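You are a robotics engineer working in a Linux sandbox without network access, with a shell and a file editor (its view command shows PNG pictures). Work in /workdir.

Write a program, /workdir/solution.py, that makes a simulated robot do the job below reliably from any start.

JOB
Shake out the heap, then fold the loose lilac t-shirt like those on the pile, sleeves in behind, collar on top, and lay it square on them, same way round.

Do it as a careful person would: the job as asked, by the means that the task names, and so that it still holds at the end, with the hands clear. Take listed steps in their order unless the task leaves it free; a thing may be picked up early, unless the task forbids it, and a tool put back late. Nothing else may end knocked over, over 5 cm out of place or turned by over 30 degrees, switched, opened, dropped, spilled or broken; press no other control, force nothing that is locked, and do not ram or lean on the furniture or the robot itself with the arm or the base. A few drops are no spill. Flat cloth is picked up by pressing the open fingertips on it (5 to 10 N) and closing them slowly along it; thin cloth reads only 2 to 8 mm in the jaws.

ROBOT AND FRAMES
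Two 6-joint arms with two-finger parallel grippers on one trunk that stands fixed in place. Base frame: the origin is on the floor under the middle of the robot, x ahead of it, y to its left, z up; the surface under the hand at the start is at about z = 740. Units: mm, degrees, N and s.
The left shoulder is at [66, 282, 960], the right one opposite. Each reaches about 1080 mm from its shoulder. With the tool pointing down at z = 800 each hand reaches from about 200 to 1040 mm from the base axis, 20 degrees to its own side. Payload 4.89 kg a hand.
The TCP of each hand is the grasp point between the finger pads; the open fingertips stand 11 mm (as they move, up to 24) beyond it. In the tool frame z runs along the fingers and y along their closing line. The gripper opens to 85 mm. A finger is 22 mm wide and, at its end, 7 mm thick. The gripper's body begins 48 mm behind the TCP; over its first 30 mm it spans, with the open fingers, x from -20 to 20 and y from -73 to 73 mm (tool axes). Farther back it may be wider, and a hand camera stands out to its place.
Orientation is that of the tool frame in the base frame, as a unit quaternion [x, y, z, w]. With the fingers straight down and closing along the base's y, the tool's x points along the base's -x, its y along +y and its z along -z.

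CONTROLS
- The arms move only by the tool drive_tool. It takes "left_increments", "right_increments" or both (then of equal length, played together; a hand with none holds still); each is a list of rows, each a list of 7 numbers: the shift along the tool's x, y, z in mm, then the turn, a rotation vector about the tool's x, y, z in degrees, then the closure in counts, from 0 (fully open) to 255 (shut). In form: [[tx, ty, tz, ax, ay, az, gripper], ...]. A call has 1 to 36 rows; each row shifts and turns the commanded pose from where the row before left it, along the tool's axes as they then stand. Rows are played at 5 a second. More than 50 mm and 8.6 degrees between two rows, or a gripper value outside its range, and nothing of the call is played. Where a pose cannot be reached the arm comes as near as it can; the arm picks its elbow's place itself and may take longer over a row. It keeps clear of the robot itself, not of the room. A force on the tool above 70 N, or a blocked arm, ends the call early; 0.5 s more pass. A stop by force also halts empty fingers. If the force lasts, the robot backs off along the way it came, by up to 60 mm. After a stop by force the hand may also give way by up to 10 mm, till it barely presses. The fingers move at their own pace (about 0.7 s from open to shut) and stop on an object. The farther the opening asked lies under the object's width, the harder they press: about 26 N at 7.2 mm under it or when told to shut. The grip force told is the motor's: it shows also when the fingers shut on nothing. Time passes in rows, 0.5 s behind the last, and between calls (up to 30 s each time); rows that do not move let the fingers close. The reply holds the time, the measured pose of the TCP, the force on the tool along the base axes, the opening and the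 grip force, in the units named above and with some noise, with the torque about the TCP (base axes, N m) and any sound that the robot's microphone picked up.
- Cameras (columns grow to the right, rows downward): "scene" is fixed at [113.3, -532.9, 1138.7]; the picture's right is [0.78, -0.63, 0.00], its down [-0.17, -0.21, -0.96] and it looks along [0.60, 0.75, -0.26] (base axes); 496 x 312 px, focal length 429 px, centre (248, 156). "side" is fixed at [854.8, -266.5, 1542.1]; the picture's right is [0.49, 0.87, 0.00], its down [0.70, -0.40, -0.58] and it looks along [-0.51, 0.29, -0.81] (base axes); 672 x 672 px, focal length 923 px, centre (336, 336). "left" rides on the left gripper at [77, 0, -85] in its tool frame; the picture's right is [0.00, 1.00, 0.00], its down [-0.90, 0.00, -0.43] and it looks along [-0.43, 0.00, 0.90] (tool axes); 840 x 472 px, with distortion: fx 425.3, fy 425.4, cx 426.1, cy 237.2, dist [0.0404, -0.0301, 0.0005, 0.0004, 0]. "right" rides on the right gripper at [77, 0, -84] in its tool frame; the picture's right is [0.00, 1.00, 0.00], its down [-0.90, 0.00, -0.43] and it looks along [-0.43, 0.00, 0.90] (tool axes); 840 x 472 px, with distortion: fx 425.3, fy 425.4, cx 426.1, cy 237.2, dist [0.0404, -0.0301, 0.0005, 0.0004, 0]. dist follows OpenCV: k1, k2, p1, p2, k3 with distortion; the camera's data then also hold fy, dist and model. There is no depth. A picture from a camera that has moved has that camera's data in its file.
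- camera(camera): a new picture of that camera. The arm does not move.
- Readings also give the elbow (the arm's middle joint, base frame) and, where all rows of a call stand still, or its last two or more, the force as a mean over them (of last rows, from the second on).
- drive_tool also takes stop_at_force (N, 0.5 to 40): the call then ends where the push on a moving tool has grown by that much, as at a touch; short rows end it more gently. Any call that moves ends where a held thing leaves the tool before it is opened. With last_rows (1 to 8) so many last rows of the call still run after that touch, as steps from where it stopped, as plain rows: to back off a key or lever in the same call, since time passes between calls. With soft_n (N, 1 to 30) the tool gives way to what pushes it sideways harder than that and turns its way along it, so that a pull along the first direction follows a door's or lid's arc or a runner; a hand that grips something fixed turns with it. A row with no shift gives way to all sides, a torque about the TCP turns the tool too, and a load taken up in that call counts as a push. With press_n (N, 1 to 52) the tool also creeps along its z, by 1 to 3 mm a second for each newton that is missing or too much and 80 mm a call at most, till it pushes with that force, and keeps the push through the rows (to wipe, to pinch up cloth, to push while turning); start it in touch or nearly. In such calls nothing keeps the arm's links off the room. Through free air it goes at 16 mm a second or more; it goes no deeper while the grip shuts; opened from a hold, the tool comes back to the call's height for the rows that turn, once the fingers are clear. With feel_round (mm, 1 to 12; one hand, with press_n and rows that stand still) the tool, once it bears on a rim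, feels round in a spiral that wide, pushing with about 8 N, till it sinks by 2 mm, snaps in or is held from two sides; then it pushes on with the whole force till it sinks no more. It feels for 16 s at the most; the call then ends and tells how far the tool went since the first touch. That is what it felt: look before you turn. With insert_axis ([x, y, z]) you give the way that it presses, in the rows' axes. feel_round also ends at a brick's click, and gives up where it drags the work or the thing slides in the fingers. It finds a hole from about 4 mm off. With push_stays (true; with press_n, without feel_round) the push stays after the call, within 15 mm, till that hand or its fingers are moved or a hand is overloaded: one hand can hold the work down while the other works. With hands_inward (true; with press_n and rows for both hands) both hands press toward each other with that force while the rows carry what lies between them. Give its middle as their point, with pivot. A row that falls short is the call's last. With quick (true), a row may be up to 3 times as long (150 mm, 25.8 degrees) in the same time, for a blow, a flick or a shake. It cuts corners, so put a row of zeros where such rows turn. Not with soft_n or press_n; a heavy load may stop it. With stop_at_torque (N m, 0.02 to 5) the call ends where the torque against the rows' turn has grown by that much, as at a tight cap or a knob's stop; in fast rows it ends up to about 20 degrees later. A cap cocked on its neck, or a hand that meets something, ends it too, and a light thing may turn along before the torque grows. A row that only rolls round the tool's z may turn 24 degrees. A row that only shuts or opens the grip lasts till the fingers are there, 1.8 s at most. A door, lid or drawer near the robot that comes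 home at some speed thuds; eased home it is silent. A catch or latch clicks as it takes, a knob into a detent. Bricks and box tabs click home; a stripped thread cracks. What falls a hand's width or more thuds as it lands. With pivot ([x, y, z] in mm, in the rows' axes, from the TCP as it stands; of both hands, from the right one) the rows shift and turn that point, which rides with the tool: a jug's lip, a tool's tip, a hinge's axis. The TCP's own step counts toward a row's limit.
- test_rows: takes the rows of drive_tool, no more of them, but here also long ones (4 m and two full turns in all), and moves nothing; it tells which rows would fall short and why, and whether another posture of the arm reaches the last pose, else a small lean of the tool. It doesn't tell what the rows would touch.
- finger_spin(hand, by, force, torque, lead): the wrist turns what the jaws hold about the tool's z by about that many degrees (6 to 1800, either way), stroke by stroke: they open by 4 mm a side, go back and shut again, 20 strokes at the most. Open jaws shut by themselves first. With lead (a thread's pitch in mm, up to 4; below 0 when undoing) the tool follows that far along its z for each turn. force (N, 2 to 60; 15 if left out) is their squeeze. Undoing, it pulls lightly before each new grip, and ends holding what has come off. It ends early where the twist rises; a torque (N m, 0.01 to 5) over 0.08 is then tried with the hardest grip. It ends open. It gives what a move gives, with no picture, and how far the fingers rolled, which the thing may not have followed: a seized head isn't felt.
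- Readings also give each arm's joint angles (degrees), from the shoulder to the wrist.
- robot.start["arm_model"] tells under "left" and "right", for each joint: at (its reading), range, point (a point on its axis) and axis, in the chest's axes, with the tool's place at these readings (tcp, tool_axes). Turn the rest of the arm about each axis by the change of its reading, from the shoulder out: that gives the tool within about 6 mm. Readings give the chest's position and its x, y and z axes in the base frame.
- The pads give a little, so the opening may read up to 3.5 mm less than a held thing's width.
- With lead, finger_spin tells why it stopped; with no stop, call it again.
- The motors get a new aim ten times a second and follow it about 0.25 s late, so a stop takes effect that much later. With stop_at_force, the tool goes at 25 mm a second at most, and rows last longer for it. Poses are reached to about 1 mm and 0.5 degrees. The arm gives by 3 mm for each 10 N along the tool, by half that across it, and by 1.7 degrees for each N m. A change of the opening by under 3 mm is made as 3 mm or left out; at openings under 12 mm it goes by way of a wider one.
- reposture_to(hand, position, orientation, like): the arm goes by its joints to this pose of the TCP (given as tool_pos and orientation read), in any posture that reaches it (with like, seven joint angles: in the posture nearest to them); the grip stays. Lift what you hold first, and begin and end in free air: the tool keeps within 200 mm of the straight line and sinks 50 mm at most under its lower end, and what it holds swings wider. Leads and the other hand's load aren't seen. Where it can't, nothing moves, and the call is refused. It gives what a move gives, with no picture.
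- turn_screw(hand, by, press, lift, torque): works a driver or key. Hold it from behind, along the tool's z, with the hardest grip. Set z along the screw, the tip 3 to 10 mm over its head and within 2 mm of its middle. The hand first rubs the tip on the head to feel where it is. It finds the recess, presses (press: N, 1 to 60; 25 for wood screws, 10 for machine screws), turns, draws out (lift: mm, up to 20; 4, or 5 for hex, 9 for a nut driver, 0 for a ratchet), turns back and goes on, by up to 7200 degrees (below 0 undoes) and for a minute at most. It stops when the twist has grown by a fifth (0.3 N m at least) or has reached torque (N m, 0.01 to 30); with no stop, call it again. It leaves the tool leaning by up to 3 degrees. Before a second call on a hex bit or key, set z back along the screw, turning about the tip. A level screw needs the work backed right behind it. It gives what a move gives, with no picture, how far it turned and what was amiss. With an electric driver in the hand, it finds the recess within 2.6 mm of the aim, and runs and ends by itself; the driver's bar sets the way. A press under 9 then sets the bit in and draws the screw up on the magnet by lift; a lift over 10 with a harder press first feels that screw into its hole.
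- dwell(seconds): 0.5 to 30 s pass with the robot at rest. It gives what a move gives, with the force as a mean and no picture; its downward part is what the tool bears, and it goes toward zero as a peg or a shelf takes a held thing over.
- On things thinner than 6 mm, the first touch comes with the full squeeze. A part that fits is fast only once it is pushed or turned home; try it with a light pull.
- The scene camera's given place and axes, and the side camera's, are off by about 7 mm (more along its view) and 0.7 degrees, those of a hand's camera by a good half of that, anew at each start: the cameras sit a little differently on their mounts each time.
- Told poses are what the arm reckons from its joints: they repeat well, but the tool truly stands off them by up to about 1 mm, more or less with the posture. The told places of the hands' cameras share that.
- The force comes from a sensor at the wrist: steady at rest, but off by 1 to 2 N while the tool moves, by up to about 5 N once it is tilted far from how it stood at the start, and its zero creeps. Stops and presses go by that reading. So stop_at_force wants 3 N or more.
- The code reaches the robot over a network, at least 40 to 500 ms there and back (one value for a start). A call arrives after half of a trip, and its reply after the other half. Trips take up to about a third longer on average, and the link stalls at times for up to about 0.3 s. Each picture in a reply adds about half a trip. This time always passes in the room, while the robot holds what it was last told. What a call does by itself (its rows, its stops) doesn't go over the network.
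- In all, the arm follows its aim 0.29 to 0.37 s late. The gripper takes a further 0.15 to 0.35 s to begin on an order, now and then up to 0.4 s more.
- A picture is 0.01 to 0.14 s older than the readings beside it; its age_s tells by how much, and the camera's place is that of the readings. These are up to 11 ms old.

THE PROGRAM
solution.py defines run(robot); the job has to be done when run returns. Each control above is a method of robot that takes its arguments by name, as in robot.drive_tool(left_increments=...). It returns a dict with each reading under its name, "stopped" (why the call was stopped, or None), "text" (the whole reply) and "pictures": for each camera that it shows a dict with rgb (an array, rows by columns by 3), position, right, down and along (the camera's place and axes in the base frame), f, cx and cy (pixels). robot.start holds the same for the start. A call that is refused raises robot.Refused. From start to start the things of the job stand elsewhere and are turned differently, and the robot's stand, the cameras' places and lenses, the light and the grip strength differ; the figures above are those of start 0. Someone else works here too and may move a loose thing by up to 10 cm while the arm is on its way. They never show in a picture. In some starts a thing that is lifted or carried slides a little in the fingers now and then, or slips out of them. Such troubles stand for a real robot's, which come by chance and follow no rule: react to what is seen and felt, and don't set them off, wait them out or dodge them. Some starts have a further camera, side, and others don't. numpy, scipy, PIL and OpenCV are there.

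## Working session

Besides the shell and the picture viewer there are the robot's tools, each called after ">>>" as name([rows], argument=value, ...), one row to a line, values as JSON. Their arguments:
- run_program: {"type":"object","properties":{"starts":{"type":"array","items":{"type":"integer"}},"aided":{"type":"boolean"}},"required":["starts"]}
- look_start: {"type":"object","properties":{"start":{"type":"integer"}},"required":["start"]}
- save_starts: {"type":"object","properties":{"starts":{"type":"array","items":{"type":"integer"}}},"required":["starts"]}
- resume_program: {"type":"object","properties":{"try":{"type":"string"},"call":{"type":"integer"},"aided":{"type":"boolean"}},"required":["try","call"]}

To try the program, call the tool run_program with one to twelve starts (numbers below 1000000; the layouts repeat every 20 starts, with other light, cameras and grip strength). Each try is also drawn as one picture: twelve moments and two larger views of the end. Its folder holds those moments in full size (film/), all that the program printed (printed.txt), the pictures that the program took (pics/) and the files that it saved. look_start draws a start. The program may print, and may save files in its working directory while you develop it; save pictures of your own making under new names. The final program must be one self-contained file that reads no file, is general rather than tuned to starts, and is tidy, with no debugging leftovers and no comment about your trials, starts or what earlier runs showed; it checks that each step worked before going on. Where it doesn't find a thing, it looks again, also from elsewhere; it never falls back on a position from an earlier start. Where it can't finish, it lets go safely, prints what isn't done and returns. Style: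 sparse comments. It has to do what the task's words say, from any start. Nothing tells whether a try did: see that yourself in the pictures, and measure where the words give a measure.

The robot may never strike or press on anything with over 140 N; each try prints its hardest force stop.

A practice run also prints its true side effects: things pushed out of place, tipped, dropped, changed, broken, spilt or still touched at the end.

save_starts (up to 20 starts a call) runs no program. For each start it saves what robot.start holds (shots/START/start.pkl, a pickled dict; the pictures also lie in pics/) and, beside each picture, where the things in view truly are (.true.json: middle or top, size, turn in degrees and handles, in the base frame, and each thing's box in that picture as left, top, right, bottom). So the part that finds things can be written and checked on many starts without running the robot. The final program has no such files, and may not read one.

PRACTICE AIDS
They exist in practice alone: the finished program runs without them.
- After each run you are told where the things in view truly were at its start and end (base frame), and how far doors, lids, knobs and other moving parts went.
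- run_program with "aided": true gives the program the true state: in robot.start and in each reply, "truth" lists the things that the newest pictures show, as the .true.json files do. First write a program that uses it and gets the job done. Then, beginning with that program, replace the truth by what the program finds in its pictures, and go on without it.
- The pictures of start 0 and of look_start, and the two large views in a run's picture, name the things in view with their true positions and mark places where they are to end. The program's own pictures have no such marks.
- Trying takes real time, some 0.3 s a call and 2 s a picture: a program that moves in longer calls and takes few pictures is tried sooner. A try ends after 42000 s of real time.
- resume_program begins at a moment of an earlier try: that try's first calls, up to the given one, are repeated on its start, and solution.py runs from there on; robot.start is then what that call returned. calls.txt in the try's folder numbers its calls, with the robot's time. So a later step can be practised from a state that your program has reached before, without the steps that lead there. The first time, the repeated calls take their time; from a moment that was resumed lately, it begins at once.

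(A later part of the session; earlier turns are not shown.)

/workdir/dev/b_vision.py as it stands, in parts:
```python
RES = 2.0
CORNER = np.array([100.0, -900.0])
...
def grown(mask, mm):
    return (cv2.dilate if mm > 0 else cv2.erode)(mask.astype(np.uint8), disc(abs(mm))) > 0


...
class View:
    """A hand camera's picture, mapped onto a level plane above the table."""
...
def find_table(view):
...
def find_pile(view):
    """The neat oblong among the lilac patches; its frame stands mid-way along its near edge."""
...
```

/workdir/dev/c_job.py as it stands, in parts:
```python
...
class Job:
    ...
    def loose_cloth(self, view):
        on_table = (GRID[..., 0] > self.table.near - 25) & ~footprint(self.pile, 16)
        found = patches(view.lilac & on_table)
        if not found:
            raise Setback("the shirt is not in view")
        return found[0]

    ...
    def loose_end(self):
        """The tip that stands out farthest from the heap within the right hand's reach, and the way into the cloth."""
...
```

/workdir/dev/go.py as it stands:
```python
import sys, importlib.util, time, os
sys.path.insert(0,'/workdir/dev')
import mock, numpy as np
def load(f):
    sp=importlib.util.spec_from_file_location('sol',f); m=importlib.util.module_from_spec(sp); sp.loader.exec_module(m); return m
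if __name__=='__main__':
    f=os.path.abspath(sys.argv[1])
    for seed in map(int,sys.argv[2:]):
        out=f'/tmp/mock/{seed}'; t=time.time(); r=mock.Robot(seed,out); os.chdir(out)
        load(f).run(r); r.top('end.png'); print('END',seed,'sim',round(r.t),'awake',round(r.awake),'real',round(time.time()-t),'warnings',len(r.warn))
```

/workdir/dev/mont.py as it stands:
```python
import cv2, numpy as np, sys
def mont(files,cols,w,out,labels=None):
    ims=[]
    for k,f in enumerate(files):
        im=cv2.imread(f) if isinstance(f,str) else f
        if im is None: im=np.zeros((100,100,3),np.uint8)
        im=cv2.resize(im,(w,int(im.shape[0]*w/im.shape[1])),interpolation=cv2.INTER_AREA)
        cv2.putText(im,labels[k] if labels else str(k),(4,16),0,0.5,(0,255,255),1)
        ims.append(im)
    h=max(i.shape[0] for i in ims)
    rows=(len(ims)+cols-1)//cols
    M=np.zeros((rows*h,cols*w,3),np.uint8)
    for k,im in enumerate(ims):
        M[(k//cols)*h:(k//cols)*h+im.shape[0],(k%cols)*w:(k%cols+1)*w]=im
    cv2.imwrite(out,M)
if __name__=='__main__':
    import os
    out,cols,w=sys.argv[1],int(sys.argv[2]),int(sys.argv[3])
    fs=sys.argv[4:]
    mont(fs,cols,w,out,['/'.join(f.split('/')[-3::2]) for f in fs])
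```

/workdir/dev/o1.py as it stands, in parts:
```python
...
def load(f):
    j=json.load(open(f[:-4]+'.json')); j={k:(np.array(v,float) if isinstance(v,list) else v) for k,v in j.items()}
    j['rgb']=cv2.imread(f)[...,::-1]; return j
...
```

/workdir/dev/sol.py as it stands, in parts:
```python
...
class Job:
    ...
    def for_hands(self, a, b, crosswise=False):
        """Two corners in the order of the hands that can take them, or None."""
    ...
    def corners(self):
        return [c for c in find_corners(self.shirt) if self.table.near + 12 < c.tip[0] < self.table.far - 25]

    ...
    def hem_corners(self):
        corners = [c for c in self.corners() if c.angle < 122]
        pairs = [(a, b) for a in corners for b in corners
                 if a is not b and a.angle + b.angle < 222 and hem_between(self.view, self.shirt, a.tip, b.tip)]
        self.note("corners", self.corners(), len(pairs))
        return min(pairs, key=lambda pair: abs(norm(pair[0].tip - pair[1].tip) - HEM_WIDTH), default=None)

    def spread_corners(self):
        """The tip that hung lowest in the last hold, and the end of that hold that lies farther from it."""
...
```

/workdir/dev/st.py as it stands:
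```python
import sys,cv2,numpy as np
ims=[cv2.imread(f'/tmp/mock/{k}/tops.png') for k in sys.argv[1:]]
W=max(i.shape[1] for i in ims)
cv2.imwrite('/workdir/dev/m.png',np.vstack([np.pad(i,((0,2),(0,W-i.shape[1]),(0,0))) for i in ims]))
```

View /workdir/dev/m.png

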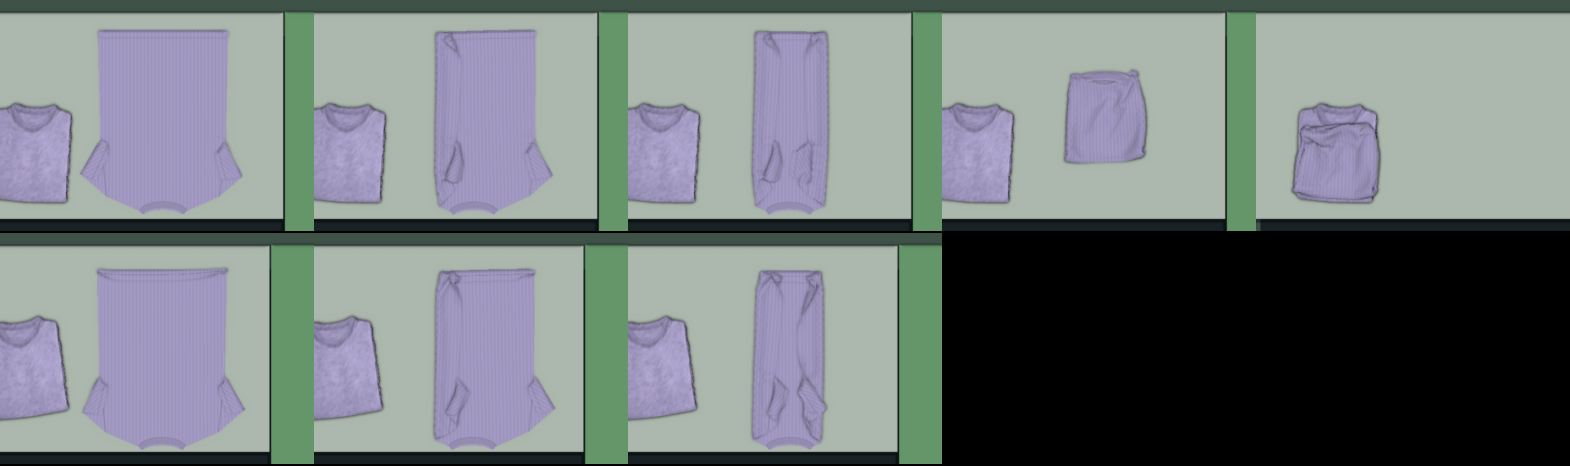

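```bash
cd /workdir/runs; for s in 0 1 4 7 13 16; do echo == $s; ls 007_start$s/pics/*.png | sed 's/.*\///; s/.png//' | tr '\n' ' '; echo; grep -E "survey|trail|setback|flat|hem hold" 007_start$s/printed.txt | cut -c1-150; done
```

```text
== 0
000_left 000_right 000_scene 000_side 002_left 003_right 005_left 006_right 009_right 019_left 038_left 039_right 042_left 043_right 060_left 061_right 064_left 065_right 076_scene 081_left 082_right 084_left 085_right 094_left 096_right 100_right 101_left 110_left 111_right 113_left 114_right 124_left 125_right 127_left 128_right 134_scene 138_left 
6 t5 r16 survey 744 | truth [[406, 44, 744], [510, 71, 742], [419, -73, 752], [431, 112, 741]] neck [609.0, 21.0, 745.0] open 0.12 top 884.0
15 t35 r797 trail [572.5 -56.5] 779 | truth [[575, -56, 756], [535, -334, 745], [515, -538, 1041], [531, -238, 741]] neck [505.0, -542.0, 752.0] open 
30 t71 r1602 survey 744 | truth [[335, 231, 748], [625, -114, 741], [316, -564, 753], [709, -64, 741]] neck [615.0, -406.0, 742.0] open 0.6 top 774.0
46 t110 r2474 survey 744 | truth [[811, 164, 742], [846, -312, 744], [341, -465, 749], [368, 203, 743]] neck [481.0, -147.0, 747.0] open 0.75 top 773.
57 t141 r3081 hem hold 468 | truth [[548, 185, 1509], [544, -312, 1516], [564, -299, 948], [573, 155, 994]] neck [544.0, -65.0, 862.0] open 0.1 top 15
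63 t152 r3289 survey 744 | truth [[926, 210, 743], [925, -261, 754], [350, -297, 741], [448, 210, 746]] neck [268.0, -37.0, 742.0] open 0.9 top 770.0
63 t152 r3290 flat [255.6 -36.9] 0.398 661 [ 1.8 -5.3] 0.0189 [ 84. 211. 273. 295. 290. 242. 237. 235. 233. 230. 230. 239.] [ -90. -239. -305. -279. -
74 t179 r3982 survey 744 | truth [[923, 65, 772], [921, -253, 754], [352, -292, 741], [385, 98, 757]] neck [260.0, -33.0, 742.0] open 0.73 top 781.0
87 t205 r4802 survey 744 | truth [[917, 47, 772], [912, -111, 765], [340, -70, 758], [380, 84, 757]] neck [255.0, -47.0, 742.0] open 0.52 top 780.0
99 t231 r5721 survey 744 | truth [[306, 16, 767], [335, -122, 749], [353, -63, 756], [394, 92, 753]] neck [269.0, -37.0, 742.0] open 0.27 top 797.0
== 1
000_left 000_right 000_scene 000_side 002_left 003_right 006_left 007_right 009_right 020_left 040_left 041_right 043_left 044_right 062_left 063_right 066_left 067_right 069_left 070_right 073_left 074_right 083_left 084_right 086_right 093_left 094_right 097_left 098_right 106_left 107_right 110_right 119_left 135_left 136_right 139_left 140_right 
6 t6 r20 survey 732 | truth [[406, 44, 744], [510, 71, 742], [419, -73, 752], [431, 112, 741]] neck [609.0, 21.0, 745.0] open 0.12 top 884.0
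15 t34 r754 trail [569.8 -50.1] 785 | truth [[569, -48, 742], [536, -334, 767], [514, -536, 1046], [512, -308, 750]] neck [538.0, -412.0, 805.0] open 
30 t74 r1789 survey 732 | truth [[349, 99, 742], [571, -215, 741], [314, -681, 749], [722, -185, 741]] neck [612.0, -526.0, 747.0] open 0.62 top 777.0
47 t117 r2692 survey 732 | truth [[838, -4, 742], [818, -471, 744], [356, -604, 749], [357, 94, 747]] neck [471.0, -264.0, 754.0] open 0.75 top 767.0
53 t124 r2715 survey 732 | truth [[838, -4, 742], [818, -471, 744], [356, -604, 749], [357, 94, 747]] neck [471.0, -264.0, 754.0] open 0.75 top 767.0
59 t144 r3049 setback the fingers caught no cloth | l [827. -20. 743.] gap 3.9 F [-0.5 0. 0.5] r [ 826. -430. 745.] gap 0.0 F [-0.3 0.4 0.8]
64 t153 r3207 survey 732 | truth [[458, -143, 767], [726, -169, 742], [363, -549, 765], [676, 54, 750]] neck [555.0, -261.0, 768.0] open 0.35 top 813.
69 t162 r3237 setback the fingers caught no cloth | l [ 351. 337. 1321.] gap 84.6 F [-0.2 0.2 0. ] r [ 377. -527. 771.] gap 0.0 F [-0.5 0.8 0.5]
73 t166 r3262 survey 732 | truth [[458, -143, 767], [726, -169, 742], [363, -549, 765], [676, 54, 750]] neck [555.0, -261.0, 768.0] open 0.35 top 813.
79 t186 r3617 setback the fingers caught no cloth | l [ 702. -166. 743.] gap 2.7 F [-0.3 0.4 2.3] r [ 450. -510. 765.] gap 0.0 F [-0.1 0.3 0.3]
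84 t194 r3955 survey 732 | truth [[599, -9, 756], [461, -113, 748], [753, -277, 763], [676, 56, 751]] neck [563.0, -210.0, 767.0] open 0.23 top 847.0
93 t226 r5196 trail [594.6 -15. ] 822 | truth [[608, -17, 748], [510, -239, 751], [544, -523, 1062], [413, -161, 765]] neck [588.0, -465.0, 758.0] ope
108 t266 r6259 survey 732 | truth [[342, 101, 762], [590, -207, 742], [310, -667, 763], [748, -194, 741]] neck [605.0, -538.0, 742.0] open 0.62 top 77
114 t281 r6453 setback the fingers caught no cloth | l [ 741. -188. 744.] gap 2.7 F [-0.1 0.9 2.2] r [ 333. -663. 766.] gap 0.0 F [-0.6 0.8 0.6]
== 4
000_left 000_right 000_scene 000_side 002_left 003_right 005_left 007_right 009_right 020_left 039_left 040_right 043_right 053_left 071_left 072_right 075_left 076_right 092_left 093_right 095_left 096_right 108_scene 113_left 114_right 116_left 117_right 125_left 126_right 129_right 130_left 138_left 139_right 141_left 142_right 150_left 151_right 
6 t5 r16 survey 748 | truth [[406, 45, 744], [510, 71, 742], [419, -73, 752], [431, 112, 741]] neck [609.0, 21.0, 745.0] open 0.12 top 884.0
15 t32 r742 trail [588.6 -71.8] 765 | truth [[604, -77, 748], [544, -340, 752], [517, -536, 1046], [518, -269, 741]] neck [484.0, -523.0, 761.0] open 
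30 t72 r1640 survey 748 | truth [[345, 302, 754], [569, -29, 746], [312, -479, 753], [723, -3, 741]] neck [601.0, -337.0, 742.0] open 0.61 top 771.0
39 t102 r2310 trail [456.8 -90.5] 749 | truth [[467, -97, 758], [562, -285, 770], [583, -543, 1007], [556, -260, 741]] neck [538.0, -536.0, 747.0] ope
53 t137 r3346 survey 748 | truth [[336, 286, 759], [595, -39, 752], [412, -393, 768], [729, -2, 741]] neck [617.0, -339.0, 742.0] open 0.58 top 779.0
70 t176 r5063 survey 748 | truth [[824, 146, 742], [787, -305, 742], [359, -276, 767], [364, 256, 751]] neck [487.0, -95.0, 746.0] open 0.7 top 778.0
81 t206 r5856 hem hold 468 | truth [[552, 180, 1506], [549, -315, 1513], [513, -314, 962], [566, 131, 942]] neck [539.0, -119.0, 865.0] open 0.08 top 
87 t218 r6043 survey 748 | truth [[925, 203, 742], [923, -263, 748], [373, -261, 759], [357, 196, 747]] neck [275.0, -74.0, 745.0] open 0.91 top 774.0
87 t218 r6043 flat [265.4 -68.7] 2.85 665 [0.8 0.4] 0.0175 [ 82. 221. 304. 281. 262. 241. 240. 239. 238. 237. 238. 243.] [ -96. -232. -271. -262. -244
98 t246 r6504 survey 748 | truth [[927, 51, 758], [917, -248, 748], [367, -253, 758], [352, 3, 752]] neck [268.0, -63.0, 742.0] open 0.72 top 774.0
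109 t270 r6885 survey 748 | truth [[927, 31, 759], [907, -95, 764], [354, -66, 765], [352, -1, 752]] neck [267.0, -65.0, 744.0] open 0.54 top 777.0
120 t287 r7146 survey 748 | truth [[336, -11, 763], [366, -133, 750], [366, -63, 759], [367, 5, 749]] neck [282.0, -59.0, 742.0] open 0.28 top 790.0
== 7
000_left 000_right 000_scene 000_side 002_left 003_right 005_left 007_right 009_right 020_left 036_left 057_left 058_right 061_right 069_left 070_right 072_right 079_left 080_right 083_right 090_left 091_right 093_right 100_left 101_right 104_left 105_right 120_left 121_right 123_left 124_right 138_left 139_right 141_left 142_right 159_left 160_right 162_left 163_right 173_scene 177_left 178_right 180_left 181_right 190_left 191_right 
6 t5 r17 survey 748 | truth [[660, 65, 744], [556, 39, 742], [647, 183, 752], [635, -2, 741]] neck [457.0, 89.0, 745.0] open 0.12 top 884.0
15 t33 r810 trail [ 543.5 -306.8] 530 | truth [[568, -468, 741], [546, -303, 742], [488, -361, 741], [616, -561, 831]] neck [521.0, -484.0, 773.0] ope
26 t70 r1583 trail [ 708.7 -113.2] 739 | truth [[519, -412, 745], [566, -543, 1040], [579, -272, 753], [703, -133, 741]] neck [483.0, -207.0, 752.0] o
43 t115 r2744 survey 748 | truth [[629, -133, 742], [350, -449, 741], [780, -200, 741], [370, 301, 753]] neck [681.0, 143.0, 742.0] open 0.62 top 777.
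48 t124 r2764 setback the fingers caught no cloth | l [ 402. 536. 1321.] gap 85.1 F [ 1. -0.6 0.2] r [ 386. -402. 772.] gap 0.0 F [-0.1 0. 0.8]
52 t129 r2778 survey 748 | truth [[629, -133, 742], [350, -449, 741], [780, -200, 741], [370, 301, 753]] neck [681.0, 143.0, 742.0] open 0.62 top 777.
57 t137 r2794 setback the fingers caught no cloth | l [ 403. 538. 1319.] gap 85.1 F [ 0.7 -0.3 -0.6] r [ 386. -404. 773.] gap 0.0 F [ 0.6 -0.3 1.2]
61 t141 r2808 survey 748 | truth [[629, -133, 742], [350, -449, 741], [780, -200, 741], [370, 301, 753]] neck [681.0, 143.0, 742.0] open 0.62 top 777.
66 t151 r2828 setback the fingers caught no cloth | l [ 401. 536. 1320.] gap 85.1 F [ 0.5 -0.8 0.1] r [ 386. -403. 772.] gap 0.0 F [ 0.4 -0.1 0.8]
70 t155 r2841 survey 748 | truth [[629, -133, 742], [350, -449, 741], [780, -200, 741], [370, 301, 753]] neck [681.0, 143.0, 742.0] open 0.62 top 777.
75 t163 r2862 setback the fingers caught no cloth | l [ 402. 536. 1320.] gap 85.1 F [ 0.9 -0.3 0.3] r [ 386. -403. 770.] gap 0.0 F [ 0.6 -0.2 0.6]
79 t168 r2879 survey 748 | truth [[629, -133, 742], [350, -449, 741], [780, -200, 741], [370, 301, 753]] neck [681.0, 143.0, 742.0] open 0.62 top 777.
95 t209 r4103 survey 748 | truth [[790, 87, 744], [736, -369, 754], [442, -403, 741], [388, 263, 744]] neck [554.0, -42.0, 746.0] open 0.64 top 768.0
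111 t246 r5551 survey 748 | truth [[691, -129, 761], [377, -447, 742], [778, -173, 744], [369, 306, 758]] neck [602.0, 159.0, 742.0] open 0.55 top 779
129 t290 r6412 survey 748 | truth [[798, 213, 742], [864, -265, 743], [397, -416, 747], [377, 274, 742]] neck [481.0, -51.0, 746.0] open 0.73 top 779.
140 t316 r6803 hem hold 468 | truth [[614, 177, 1515], [602, -314, 1510], [625, -306, 947], [644, 165, 955]] neck [594.0, -55.0, 858.0] open 0.09 top 
146 t328 r6963 survey 748 | truth [[982, 213, 742], [975, -262, 742], [415, -300, 741], [405, 246, 741]] neck [320.0, -23.0, 742.0] open 0.92 top 770.
146 t328 r6963 flat [312.4 -27. ] -0.398 664 [1. 0.2] 0.014 [ 86. 236. 307. 283. 260. 242. 240. 239. 239. 240. 242. 247.] [ -76. -216. -309. -289. -27
157 t356 r7354 survey 748 | truth [[975, 61, 757], [975, -243, 742], [422, -296, 741], [408, -22, 757]] neck [317.0, -20.0, 742.0] open 0.71 top 780.0
== 13
000_left 000_right 000_scene 000_side 002_left 003_right 006_left 007_right 009_right 019_left 038_left 040_right 042_left 043_right 062_left 063_right 065_left 066_right 078_scene 083_left 084_right 087_left 088_right 096_left 098_right 100_right 101_left 109_left 110_right 113_left 114_right 121_left 126_left 127_right 129_left 130_right 136_scene 140_left 
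6 t5 r18 survey 746 | truth [[406, 44, 744], [510, 71, 742], [419, -73, 752], [431, 112, 741]] neck [609.0, 21.0, 745.0] open 0.12 top 884.0
15 t33 r723 trail [559.4 -54.4] 780 | truth [[567, -55, 751], [491, -337, 755], [515, -536, 1044], [498, -301, 750]] neck [535.0, -412.0, 801.0] open 
30 t69 r1569 survey 746 | truth [[359, 300, 742], [604, -43, 742], [315, -496, 755], [726, -4, 741]] neck [586.0, -337.0, 742.0] open 0.61 top 774.0
47 t108 r2329 survey 746 | truth [[827, 188, 743], [830, -292, 743], [337, -421, 756], [351, 279, 747]] neck [460.0, -82.0, 750.0] open 0.77 top 765.0
58 t138 r2922 hem hold 468 | truth [[556, 179, 1516], [556, -296, 1506], [581, -295, 927], [580, 145, 963]] neck [548.0, -46.0, 853.0] open 0.1 top 15
64 t151 r3147 survey 746 | truth [[933, 216, 742], [920, -259, 747], [349, -291, 747], [391, 313, 750]] neck [265.0, -17.0, 742.0] open 0.94 top 775.0
64 t151 r3147 flat [254. -30.] 0 668 [2. 1.] 0.0235 [-59. 213. 293. 343. 315. 241. 239. 237. 237. 235. 235. 239.] [ -73. -227. -295. -279. -259. -235.
75 t175 r3591 survey 746 | truth [[928, 40, 754], [922, -248, 747], [356, -290, 747], [374, 77, 760]] neck [264.0, -17.0, 742.0] open 0.7 top 779.0
86 t204 r4786 survey 746 | truth [[926, 33, 754], [919, -117, 762], [349, -86, 758], [373, 75, 760]] neck [262.0, -17.0, 742.0] open 0.56 top 779.0
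100 t231 r5780 survey 746 | truth [[740, 21, 750], [735, -115, 752], [655, -126, 756], [608, 55, 749]] neck [756.0, -1.0, 750.0] open 0.28 top 787.0
== 16
000_left 000_right 000_scene 000_side 002_left 003_right 006_left 007_right 009_right 012_left 013_right 015_right 023_left 024_right 027_right 039_left 040_right 042_right 052_left 067_left 068_right 070_right 080_left 
6 t6 r18 survey 750 | truth [[760, 65, 744], [656, 39, 742], [747, 183, 752], [735, -2, 741]] neck [557.0, 89.0, 745.0] open 0.12 top 884.0
11 t12 r34 survey 750 | truth [[760, 65, 744], [656, 39, 742], [747, 183, 752], [735, -2, 741]] neck [557.0, 89.0, 745.0] open 0.12 top 884.0
16 t25 r485 setback the fingers caught no cloth | l [ 510. 472. 1319.] gap 85.2 F [-0.2 0.1 0.4] r [724. -41. 749.] gap 0.0 F [0.4 0.6 0.7]
20 t29 r581 survey 750 | truth [[760, 66, 744], [655, 39, 742], [746, 184, 752], [736, -2, 741]] neck [557.0, 89.0, 745.0] open 0.12 top 882.0
28 t56 r1122 setback the shirt slipped out of the fingers | l [ 548. 206. 1186.] gap 85.2 F [-0.2 0. -0.1] r [ 690. -255. 1339.] gap 0.0 F [-0.1 -0.2 
32 t59 r1153 survey 750 | truth [[780, -177, 745], [571, -246, 741], [619, -265, 741], [802, -227, 741]] neck [657.0, -168.0, 746.0] open 0.14 top 860
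41 t80 r1698 trail [ 767.8 -326.9] 521 | truth [[719, -391, 743], [622, -536, 886], [664, -553, 972], [781, -348, 741]] neck [672.0, -488.0, 742.0] op
49 t106 r2370 setback the shirt slipped out of the fingers | l [ 538. 419. 1190.] gap 85.2 F [-0.6 0.5 -0.1] r [ 669. -62. 1403.] gap 0.0 F [-1. -0.6 
53 t109 r2399 survey 750 | truth [[687, -94, 742], [612, -355, 742], [672, -387, 749], [667, -12, 755]] neck [671.0, -113.0, 765.0] open 0.26 top 820.
62 t137 r2956 trail [ 638.4 -221.4] 616 | truth [[661, -385, 747], [699, -573, 853], [722, -465, 749], [565, -330, 741]] neck [711.0, -354.0, 742.0] o
70 t164 r3660 setback the shirt slipped out of the fingers | l [ 538. 421. 1190.] gap 85.2 F [ 0.2 -0.2 -0.1] r [ 664. -64. 1690.] gap 0.0 F [-0.3 -0.
```

```bash
cd /workdir/dev; cat > w1.py <<'E'
import sys, json, numpy as np, cv2
from o1 import load
for f in ('a_motion.py','b_vision.py','c_job.py'): exec(open(f).read())
from mont import mont
class A: pass
def job_for(run, first=('002_left','003_right')):
    j=Job.__new__(Job); j.white={}; j.laid=None
    R=f'/workdir/runs/{run}/pics/'
    v=View(load(R+first[0]+'.png'),30); j.pile=find_pile(v); j.white['left']=v.white
    v=View(load(R+first[1]+'.png'),0); j.table=find_table(v); j.white['right']=v.white
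    j.R=R; return j
def survey(j,l,r,height=4):
    j.view=View(load(j.R+'%03d_right.png'%r),height,j.white['right']); j.shirt=j.loose_cloth(j.view)
    aside=View(load(j.R+'%03d_left.png'%l),height,j.white['left']); j.low_cloth=j.shirt&(aside.lilac|~aside.seen)
def draw(j,marks,x0=200,x1=1050,y0=-760,y1=420):
    g=np.clip((j.view.shade-3.6)*150,0,255).astype(np.uint8); im=cv2.cvtColor(g,cv2.COLOR_GRAY2BGR)
    im[j.shirt&~grown(j.shirt,-2)]=(0,200,0); im[j.low_cloth&~grown(j.low_cloth,-2)]=(255,100,0)
    for p,c,r in marks:
        i,k=((np.array(p)-CORNER)/RES).astype(int); cv2.circle(im,(int(k),int(i)),r,c,2)
    i0,k0=((np.array([x0,y0])-CORNER)/RES).astype(int); i1,k1=((np.array([x1,y1])-CORNER)/RES).astype(int)
    return np.ascontiguousarray(im[i0:i1,k0:k1][::-1,::-1])
if __name__=='__main__':
    ims=[];lab=[]
    for s,l,r in ((0,5,6),(1,6,7),(4,5,7),(7,5,7),(13,6,7),(16,6,7)):
        j=job_for(f'007_start{s}'); survey(j,l,r); tip,inw=j.loose_end(); print(s,j.table,j.pile.length,j.pile.width,tip,inw.round(2))
        ims.append(draw(j,[(tip,(0,0,255),5),(tip+24*inw,(0,255,255),3)],300,900,-250,350)); lab.append(str(s))
    mont(ims,3,450,'m.png',lab)
E
python3 w1.py
```

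```text
0 Table(near=np.float64(248.0), far=np.float64(992.0), right=np.float64(-464.0)) 356.72552547945975 278.69375374060473 [432. -90.] [0.49 0.87]
1 Table(near=np.float64(250.0), far=np.float64(982.0), right=np.float64(-468.0)) 355.8612433248211 280.61465404449535 [440. -96.] [0.36 0.93]
4 Table(near=np.float64(250.0), far=np.float64(998.0), right=np.float64(-462.0)) 348.2579737680677 272.03999762155127 [432. -82.] [0.58 0.82]
7 Table(near=np.float64(302.0), far=np.float64(1050.0), right=np.float64(-418.0)) 350.1894122148716 274.34395737115335 [630. 202.] [-0.43 -0.91]
13 Table(near=np.float64(250.0), far=np.float64(996.0), right=np.float64(-474.0)) 352.7341293592442 274.04574954382485 [442. -90.] [0.48 0.88]
16 Table(near=np.float64(408.0), far=np.float64(1158.0), right=np.float64(-412.0)) 352.9150743633443 277.61519036326496 [728. 198.] [-0.36 -0.93]
```

View /workdir/dev/m.png

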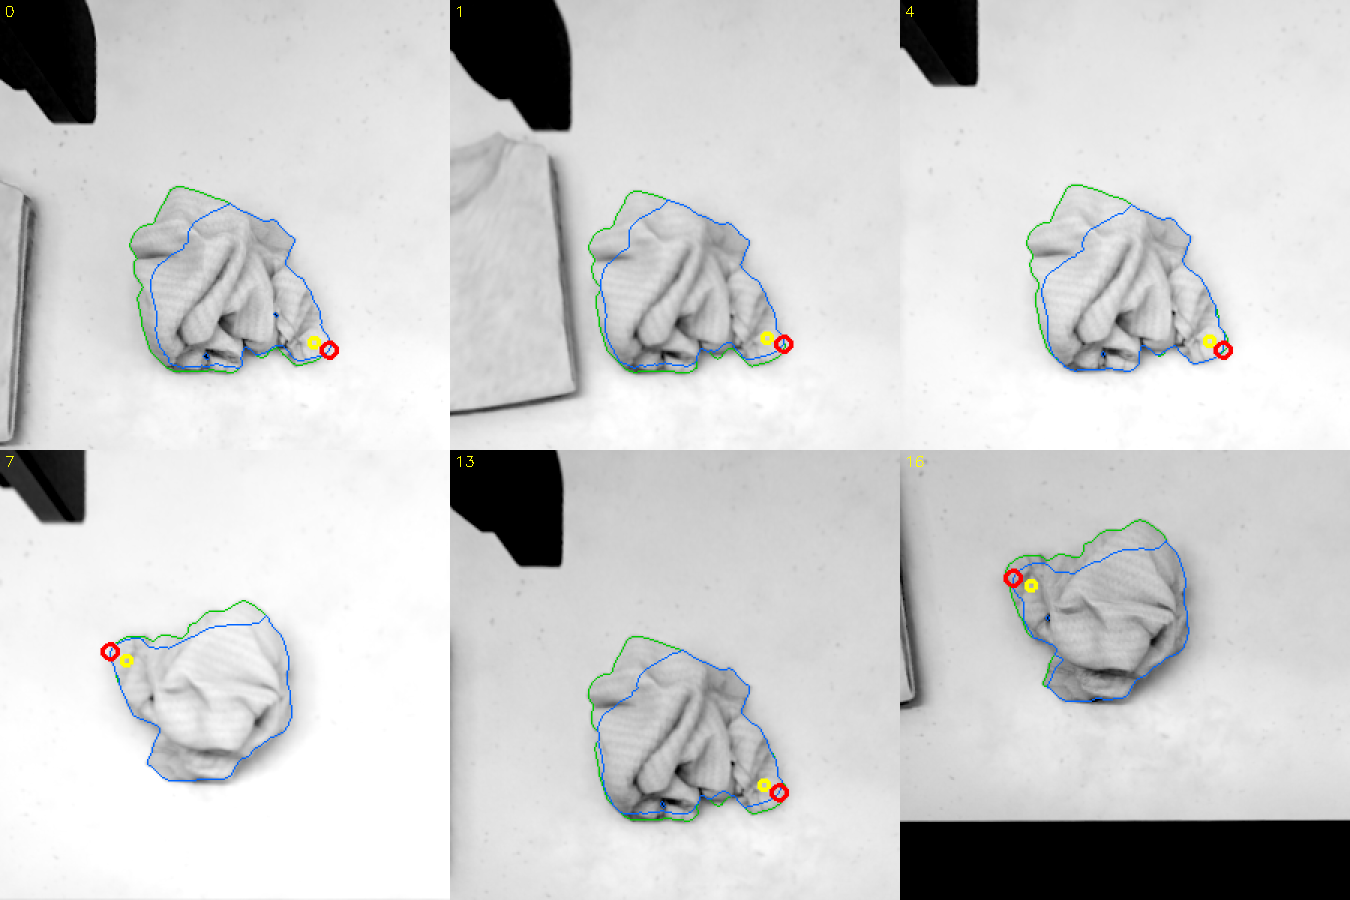

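```bash
cd /workdir/dev; cat > w2.py <<'E'
from w1 import *
cases=[(0,38,39,[(335,215),(335,-545)]),(0,60,61,[(355,200),(355,-460)]),(1,40,41,[(355,90),(355,-665)]),(1,62,63,[(355,80),(355,-590)]),(1,135,136,[(355,90),(355,-660)]),
(4,39,40,[(355,290),(355,-470)]),(4,71,72,[(355,280),(355,-400)]),(4,92,93,[(360,250),(360,-280)]),(7,57,58,[(370,290),(370,-440)]),(7,120,121,[(380,260),(380,-400)]),(7,138,139,[(370,290),(370,-440)]),(7,159,160,[(377,270),(390,-410)]),(13,38,40,[(355,290),(355,-480)]),(13,62,63,[(355,270),(355,-410)]),(0,81,82,None),(13,83,84,None)]
ims=[];lab=[]
for s,l,r,laid in cases:
    j=job_for(f'007_start{s}'); survey(j,l,r); j.note=lambda *a:None; j.laid=laid and [np.array(p,float) for p in laid]
    marks=[(c.tip,(0,200,255),3) for c in j.corners()]
    hem=j.hem_corners(); sp=j.laid and j.spread_corners()
    if hem: marks+=[(c.tip,(0,0,255),9) for c in hem]
    if sp: marks+=[(c.tip,(255,0,255),6) for c in sp]
    print(s,r,'hem',hem and [(c.tip.round().tolist(),round(c.angle)) for c in hem], bool(hem and j.for_hands(*hem)),'spread',sp and [(c.tip.round().tolist(),round(c.angle)) for c in (j.for_hands(*sp) or [])])
    ims.append(draw(j,marks)); lab.append(f'{s}/{r}')
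mont(ims,4,440,'m.png',lab)
E
python3 w2.py
```

```text
0 39 hem None False spread [([722.0, -38.0], 119), ([332.0, -582.0], 87)]
0 61 hem [([848.0, -307.0], 96), ([814.0, 161.0], 83)] True spread [([339.0, 227.0], 73), ([848.0, -307.0], 96)]
1 41 hem None False spread [([721.0, -169.0], 108), ([326.0, -701.0], 81)]
1 63 hem None False spread [([832.0, -15.0], 89), ([341.0, -604.0], 92)]
1 136 hem None False spread [([747.0, -179.0], 99), ([322.0, -688.0], 109)]
4 40 hem None False spread [([735.0, 21.0], 121), ([337.0, -492.0], 98)]
4 72 hem None False spread [([737.0, 23.0], 112), ([329.0, -424.0], 106)]
4 93 hem [([803.0, -302.0], 109), ([828.0, 152.0], 79)] True spread [([828.0, 152.0], 79), ([326.0, -359.0], 111)]
7 58 hem None False spread [([349.0, 319.0], 93), ([778.0, -226.0], 105)]
7 121 hem [([744.0, -370.0], 97), ([794.0, 92.0], 89)] True spread [([794.0, 92.0], 89), ([343.0, -388.0], 87)]
7 139 hem None False spread [([376.0, 325.0], 77), ([776.0, -200.0], 103)]
7 160 hem [([867.0, -261.0], 90), ([802.0, 210.0], 95)] True spread [([379.0, 291.0], 63), ([867.0, -261.0], 90)]
13 40 hem None False spread [([734.0, 8.0], 108), ([327.0, -517.0], 89)]
13 63 hem [([834.0, -295.0], 101), ([831.0, 171.0], 91)] True spread [([831.0, 171.0], 91), ([335.0, -434.0], 106)]
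0 82 hem [([929.0, -260.0], 77), ([931.0, 210.0], 55)] True spread None
13 84 hem [([925.0, -263.0], 87), ([932.0, 208.0], 81)] True spread None
```

View /workdir/dev/m.png

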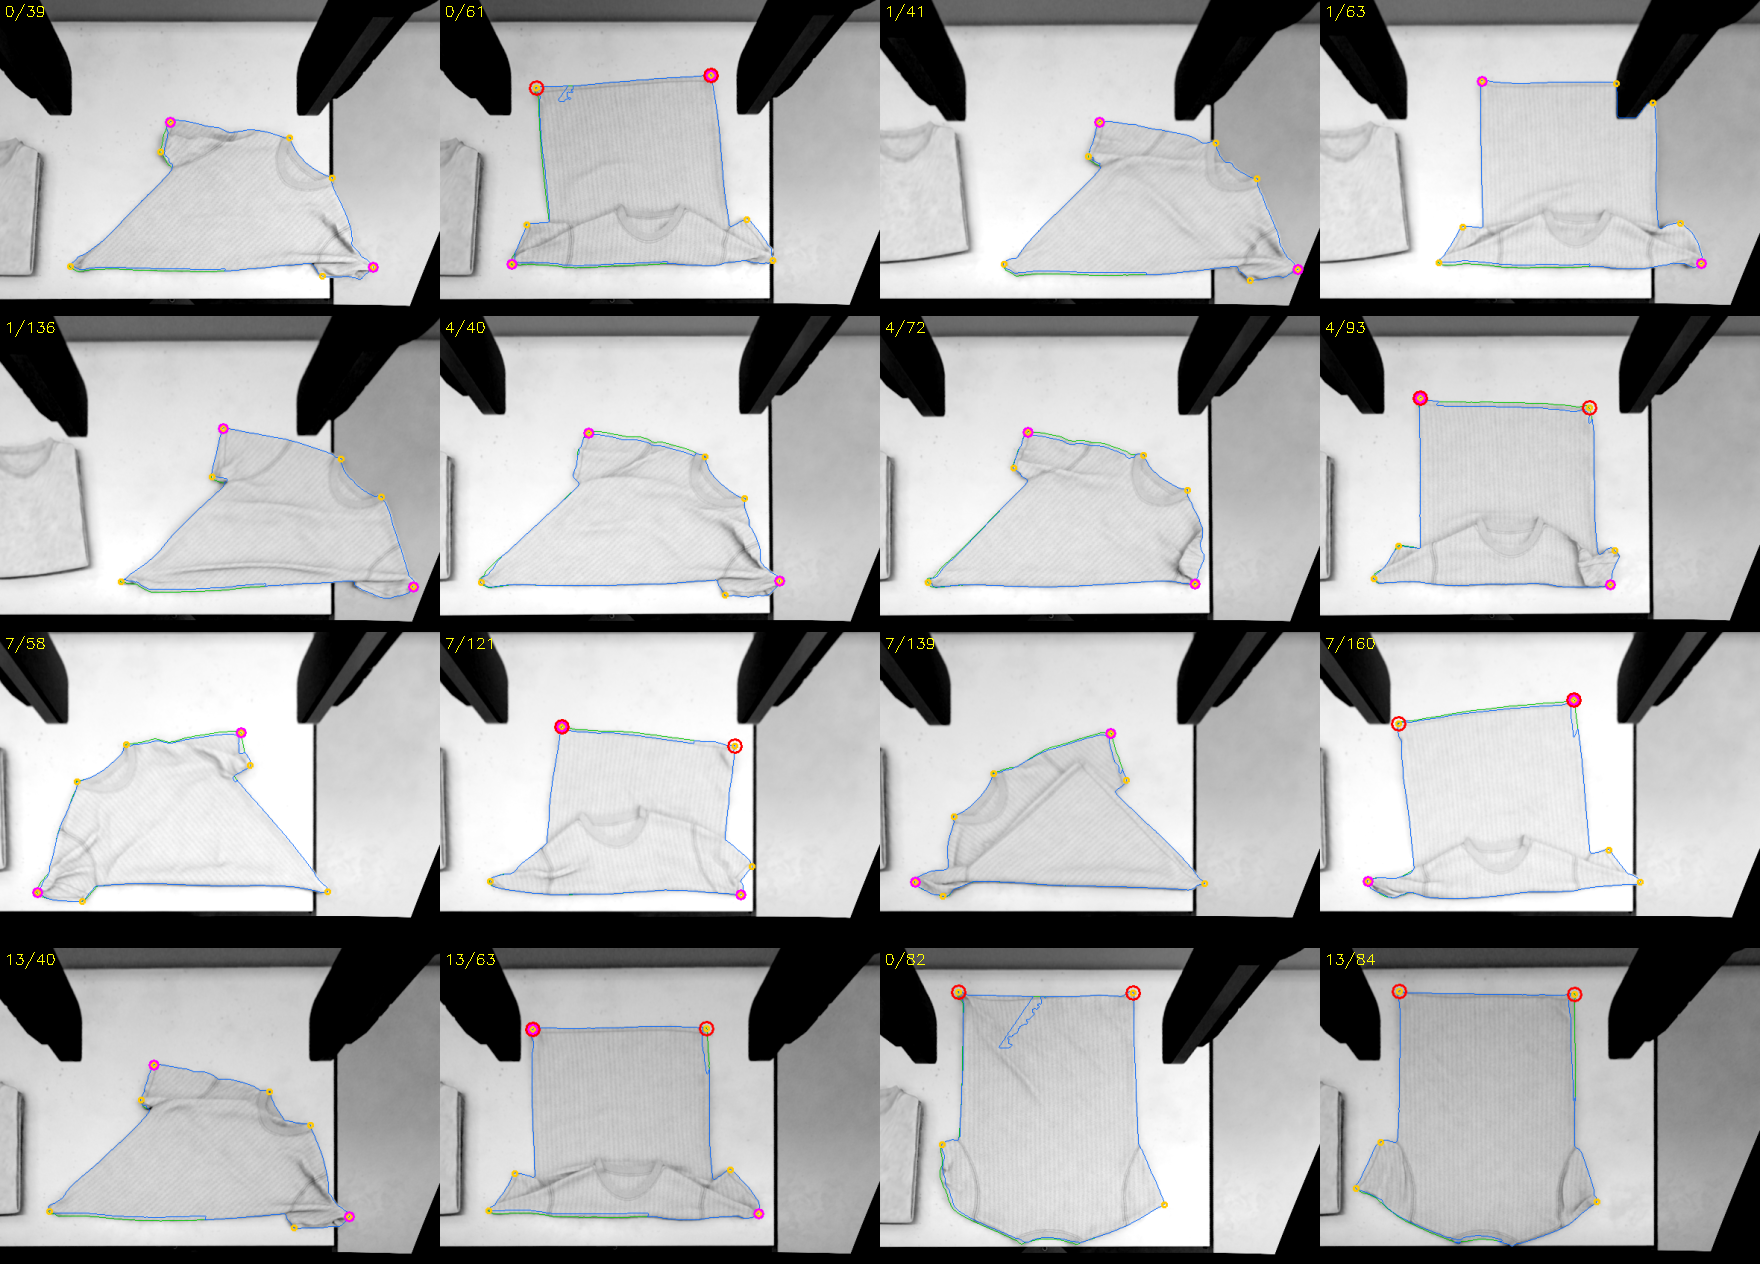

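```bash
cd /workdir/dev; (O=a python3 g1.py 1 0 grip_kind='"side"' grip_inset=64 grip_opening=50 final_sweep=18 > /tmp/a.log 2>&1 &  O=b python3 g1.py 7 0 final_sweep=18 > /tmp/b.log 2>&1; wait); cat /tmp/a.log /tmp/b.log | cut -c1-220; python3 st.py a b
```

```text
pile [536. 338.] 7.0 -214.0
key 8165 None
8 t6 r2 shift left [-10. -4.]
9 t6 r2 shift right [-2. -2.]
16 t20 r11 hem hold 438 | truth [[296, -453, 742], [298, 23, 742], [838, -372, 747], [812, 131, 742]] neck [973.0, -226.0, 742.0] open 0 top 766.7451662371427
21 t32 r17 flat [ 280.6 -159.9] -0.466 665 0.0951 [ 81. 207. 276. 282. 249. 229. 230. 232. 233. 235. 238. 240.] [ -79. -205. -276. -282. -249. -229. -230. -232. -233. -235. -236. -240.]
   !! call 22 right hits the wall
23 t34 r17 shift left [-8. 2.]
24 t34 r17 shift right [-12. 10.]
35 t55 r28 shift left [-4. -2.]
36 t55 r28 shift right [-18. 2.]
42 t69 r37 hem hold 406 | truth [[318, 126, 742], [771, 84, 742], [275, -171, 742], [805, -142, 746]] neck [507.0, -135.0, 742.0] open 0 top 780.4159843337696
47 t80 r44 flat [ 290.2 -188.9] 1.36 670 0.00129 [ 78. 209. 279. 320. 296. 229. 232. 232. 233. 235. 236. 240.] [ -82. -206. -265. -276. -252. -229. -231. -232. -234. -235. -236. -220.]
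   !! call 48 right row 8 the arm would meet the robot's body at [ 381. -234.  870.]
   STOP 48 right hand out of reach, approached as far as the arm can: row 8 (the arm would meet the robot's body)
50 t85 r44 shift left [-14. 0.]
51 t85 r44 shift right [ 4. 18.]
60 t98 r48 half 20 [131.4 123.8] [ 92. 149. 149. 150. 150. 149. 147. 148. 147. 145. 140. 138.] [ -66. -188. -255. -260. -238. -211. -211. -212. -214. -215. -216. -200.]
   !! call 61 arms near each other 14
62 t101 r48 shift right [-10. 10.]
63 t101 r48 shift left [ 12. -20.]
   !! call 64 arms near each other -38
   !! call 65 arms near each other 3
   !! call 66 arms near each other 1
   !! call 67 arms near each other -34
72 t114 r53 strip left 650 3.34 [ 81. 130. 132. 132. 133. 133. 135. 134. 136. 135. 137. 141.] [ -73. -130. -132. -133. -135. -135. -136. -136. -134. -137. -137. -127.]
74 t117 r53 shift left [-8. -6.]
75 t117 r53 shift right [-6. 6.]
80 t125 r57 across 665 25.9 442 484 | l [ 378. -76. 1120.] gap 3.2 grip 26 F [ 0.2 -1.3 -0.6] r [ 362. -279. 1120.] gap 3.2 grip 26 F [ 0.3 0.2 -0.5]
   !! call 84 left row 1 joint 3 at its end by 1 at [812. -88. 894.]
   STOP 84 left hand out of reach, approached as far as the arm can: row 1 (joint 3 at its end by 1)
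   !! call 85 left row 3 joint 3 at its end by 1 at [812. -88. 894.]
   STOP 85 left hand out of reach, approached as far as the arm can: row 3 (joint 3 at its end by 1)
   !! call 86 left row 1 joint 3 at its end by 1 at [812. -88. 894.]
   STOP 86 left hand out of reach, approached as far as the arm can: row 1 (joint 3 at its end by 1)
86 t134 r62 setback an arm could not make its move | l [812. -88. 835.] gap 85.0 grip 0 F [ 0.1 -0.7 0.5] r [ 796. -292. 870.] gap 85.0 grip 0 F [-0.4 -0.2 0. ]
QUIT
END 1 sim 135 awake 63 real 62 warnings 10
pile [581. 535.] 2.0 -60
key 9015 None
8 t6 r2 shift left [ 4. -8.]
9 t6 r2 shift right [-2. -6.]
17 t22 r11 hem hold 470 | truth [[345, -298, 742], [345, 178, 742], [855, -412, 742], [855, 292, 742]] neck [1026.0, -60.0, 742.0] open 0 top 742.0
22 t33 r18 flat [318. -23.] 0 660 0.0951 [ 82. 208. 278. 284. 250. 230. 232. 232. 234. 234. 236. 240.] [ -80. -206. -276. -266. -242. -228. -230. -232. -232. -234. -236. -238.]
24 t36 r19 shift left [ 2. -8.]
25 t36 r19 shift right [-2. -6.]
36 t57 r28 shift left [ 4. -4.]
37 t57 r28 shift right [ -2. -10.]
44 t72 r39 hem hold 438 | truth [[356, 106, 745], [825, 134, 742], [301, -202, 742], [853, -154, 742]] neck [568.0, -139.0, 742.0] open 0 top 797.9282818429232
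49 t82 r46 flat [343.7 -17.9] -0.265 656 0.00205 [ 81. 205. 275. 302. 312. 272. 231. 231. 233. 233. 238. 228.] [ -79. -205. -277. -328. -300. -230. -231. -231. -233. -233. -232. -176.]
51 t86 r46 shift left [-2. -8.]
52 t86 r46 shift right [0. 0.]
61 t99 r49 half 18 [145.9 128.3] [ 91. 157. 157. 176. 162. 156. 155. 155. 153. 153. 142. 136.] [ -71. -195. -265. -318. -288. -214. -213. -215. -215. -215. -212. -18.]
63 t102 r50 shift right [0. 0.]
64 t102 r50 shift left [ 2. -4.]
73 t115 r54 strip left 152 21.3 [ 60. 131. 133. 152. 139. 134. 135. 136. 136. 136. 127. 124.] [ -96. -135. -136. -147. -136. -135. -134. -135. -136. -135. -130. -119.]
75 t118 r54 shift left [ 4. -6.]
83 t128 r59 strip left 176 7.32 [ 68. 127. 129. 138. 130. 131. 131. 134. 133. 135. 126. 122.] [ -89. -129. -130. -132. -131. -132. -132. -133. -133. -134. -128. -121.]
85 t131 r59 shift left [ 2. -10.]
86 t131 r59 shift right [-2. -2.]
91 t139 r63 across 656 32.2 478 521 | l [ 426. 99. 1113.] gap 3.2 grip 26 F [ 0.3 -0.1 -0.4] r [ 426. -107. 1113.] gap 3.2 grip 26 F [-0.3 0.5 -0.6]
97 t148 r69 packet 344 -12.7 {l:[325.4 106.6] r:[ 333. -106.5]} [ 67. 139. 143. 141. 138. 134. 128. 124.] [ -46. -141. -142. -141. -139. -133. -128. -126.] 0.033
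99 t151 r69 shift left [ 4. -10.]
100 t151 r69 shift right [ 2. -4.]
105 t159 r75 lifted left 291 97.2 33.3 206 0
106 t159 r75 lifted right 295 -110 31.1 202 0
106 t159 r75 scene
109 t165 r83 hanging {l:[259 97.2] r:[266 -110]} [-14. -2.] 20 | l [ 355. 609. 1093.] gap 3.2 grip 26 F [ 0.1 -0.9 -0.9] r [ 372. 402. 1093.] gap 3.2 grip 26 F [ 1. 1.5 -1.2]
114 t174 r94 scene
117 t176 r94 inspect | truth [[603, 647, 798], [601, 450, 801], [546, 615, 803], [554, 400, 781]] neck [680.0, 522.0, 811.0] open 0 top 830.8989857554459 corners None centre None
121 t186 r94 inspect | truth [[603, 647, 798], [601, 450, 801], [546, 615, 803], [554, 400, 781]] neck [680.0, 522.0, 811.0] open 0 top 830.8989857554459 corners None centre None
END 7 sim 186 awake 86 real 95 warnings 0
```

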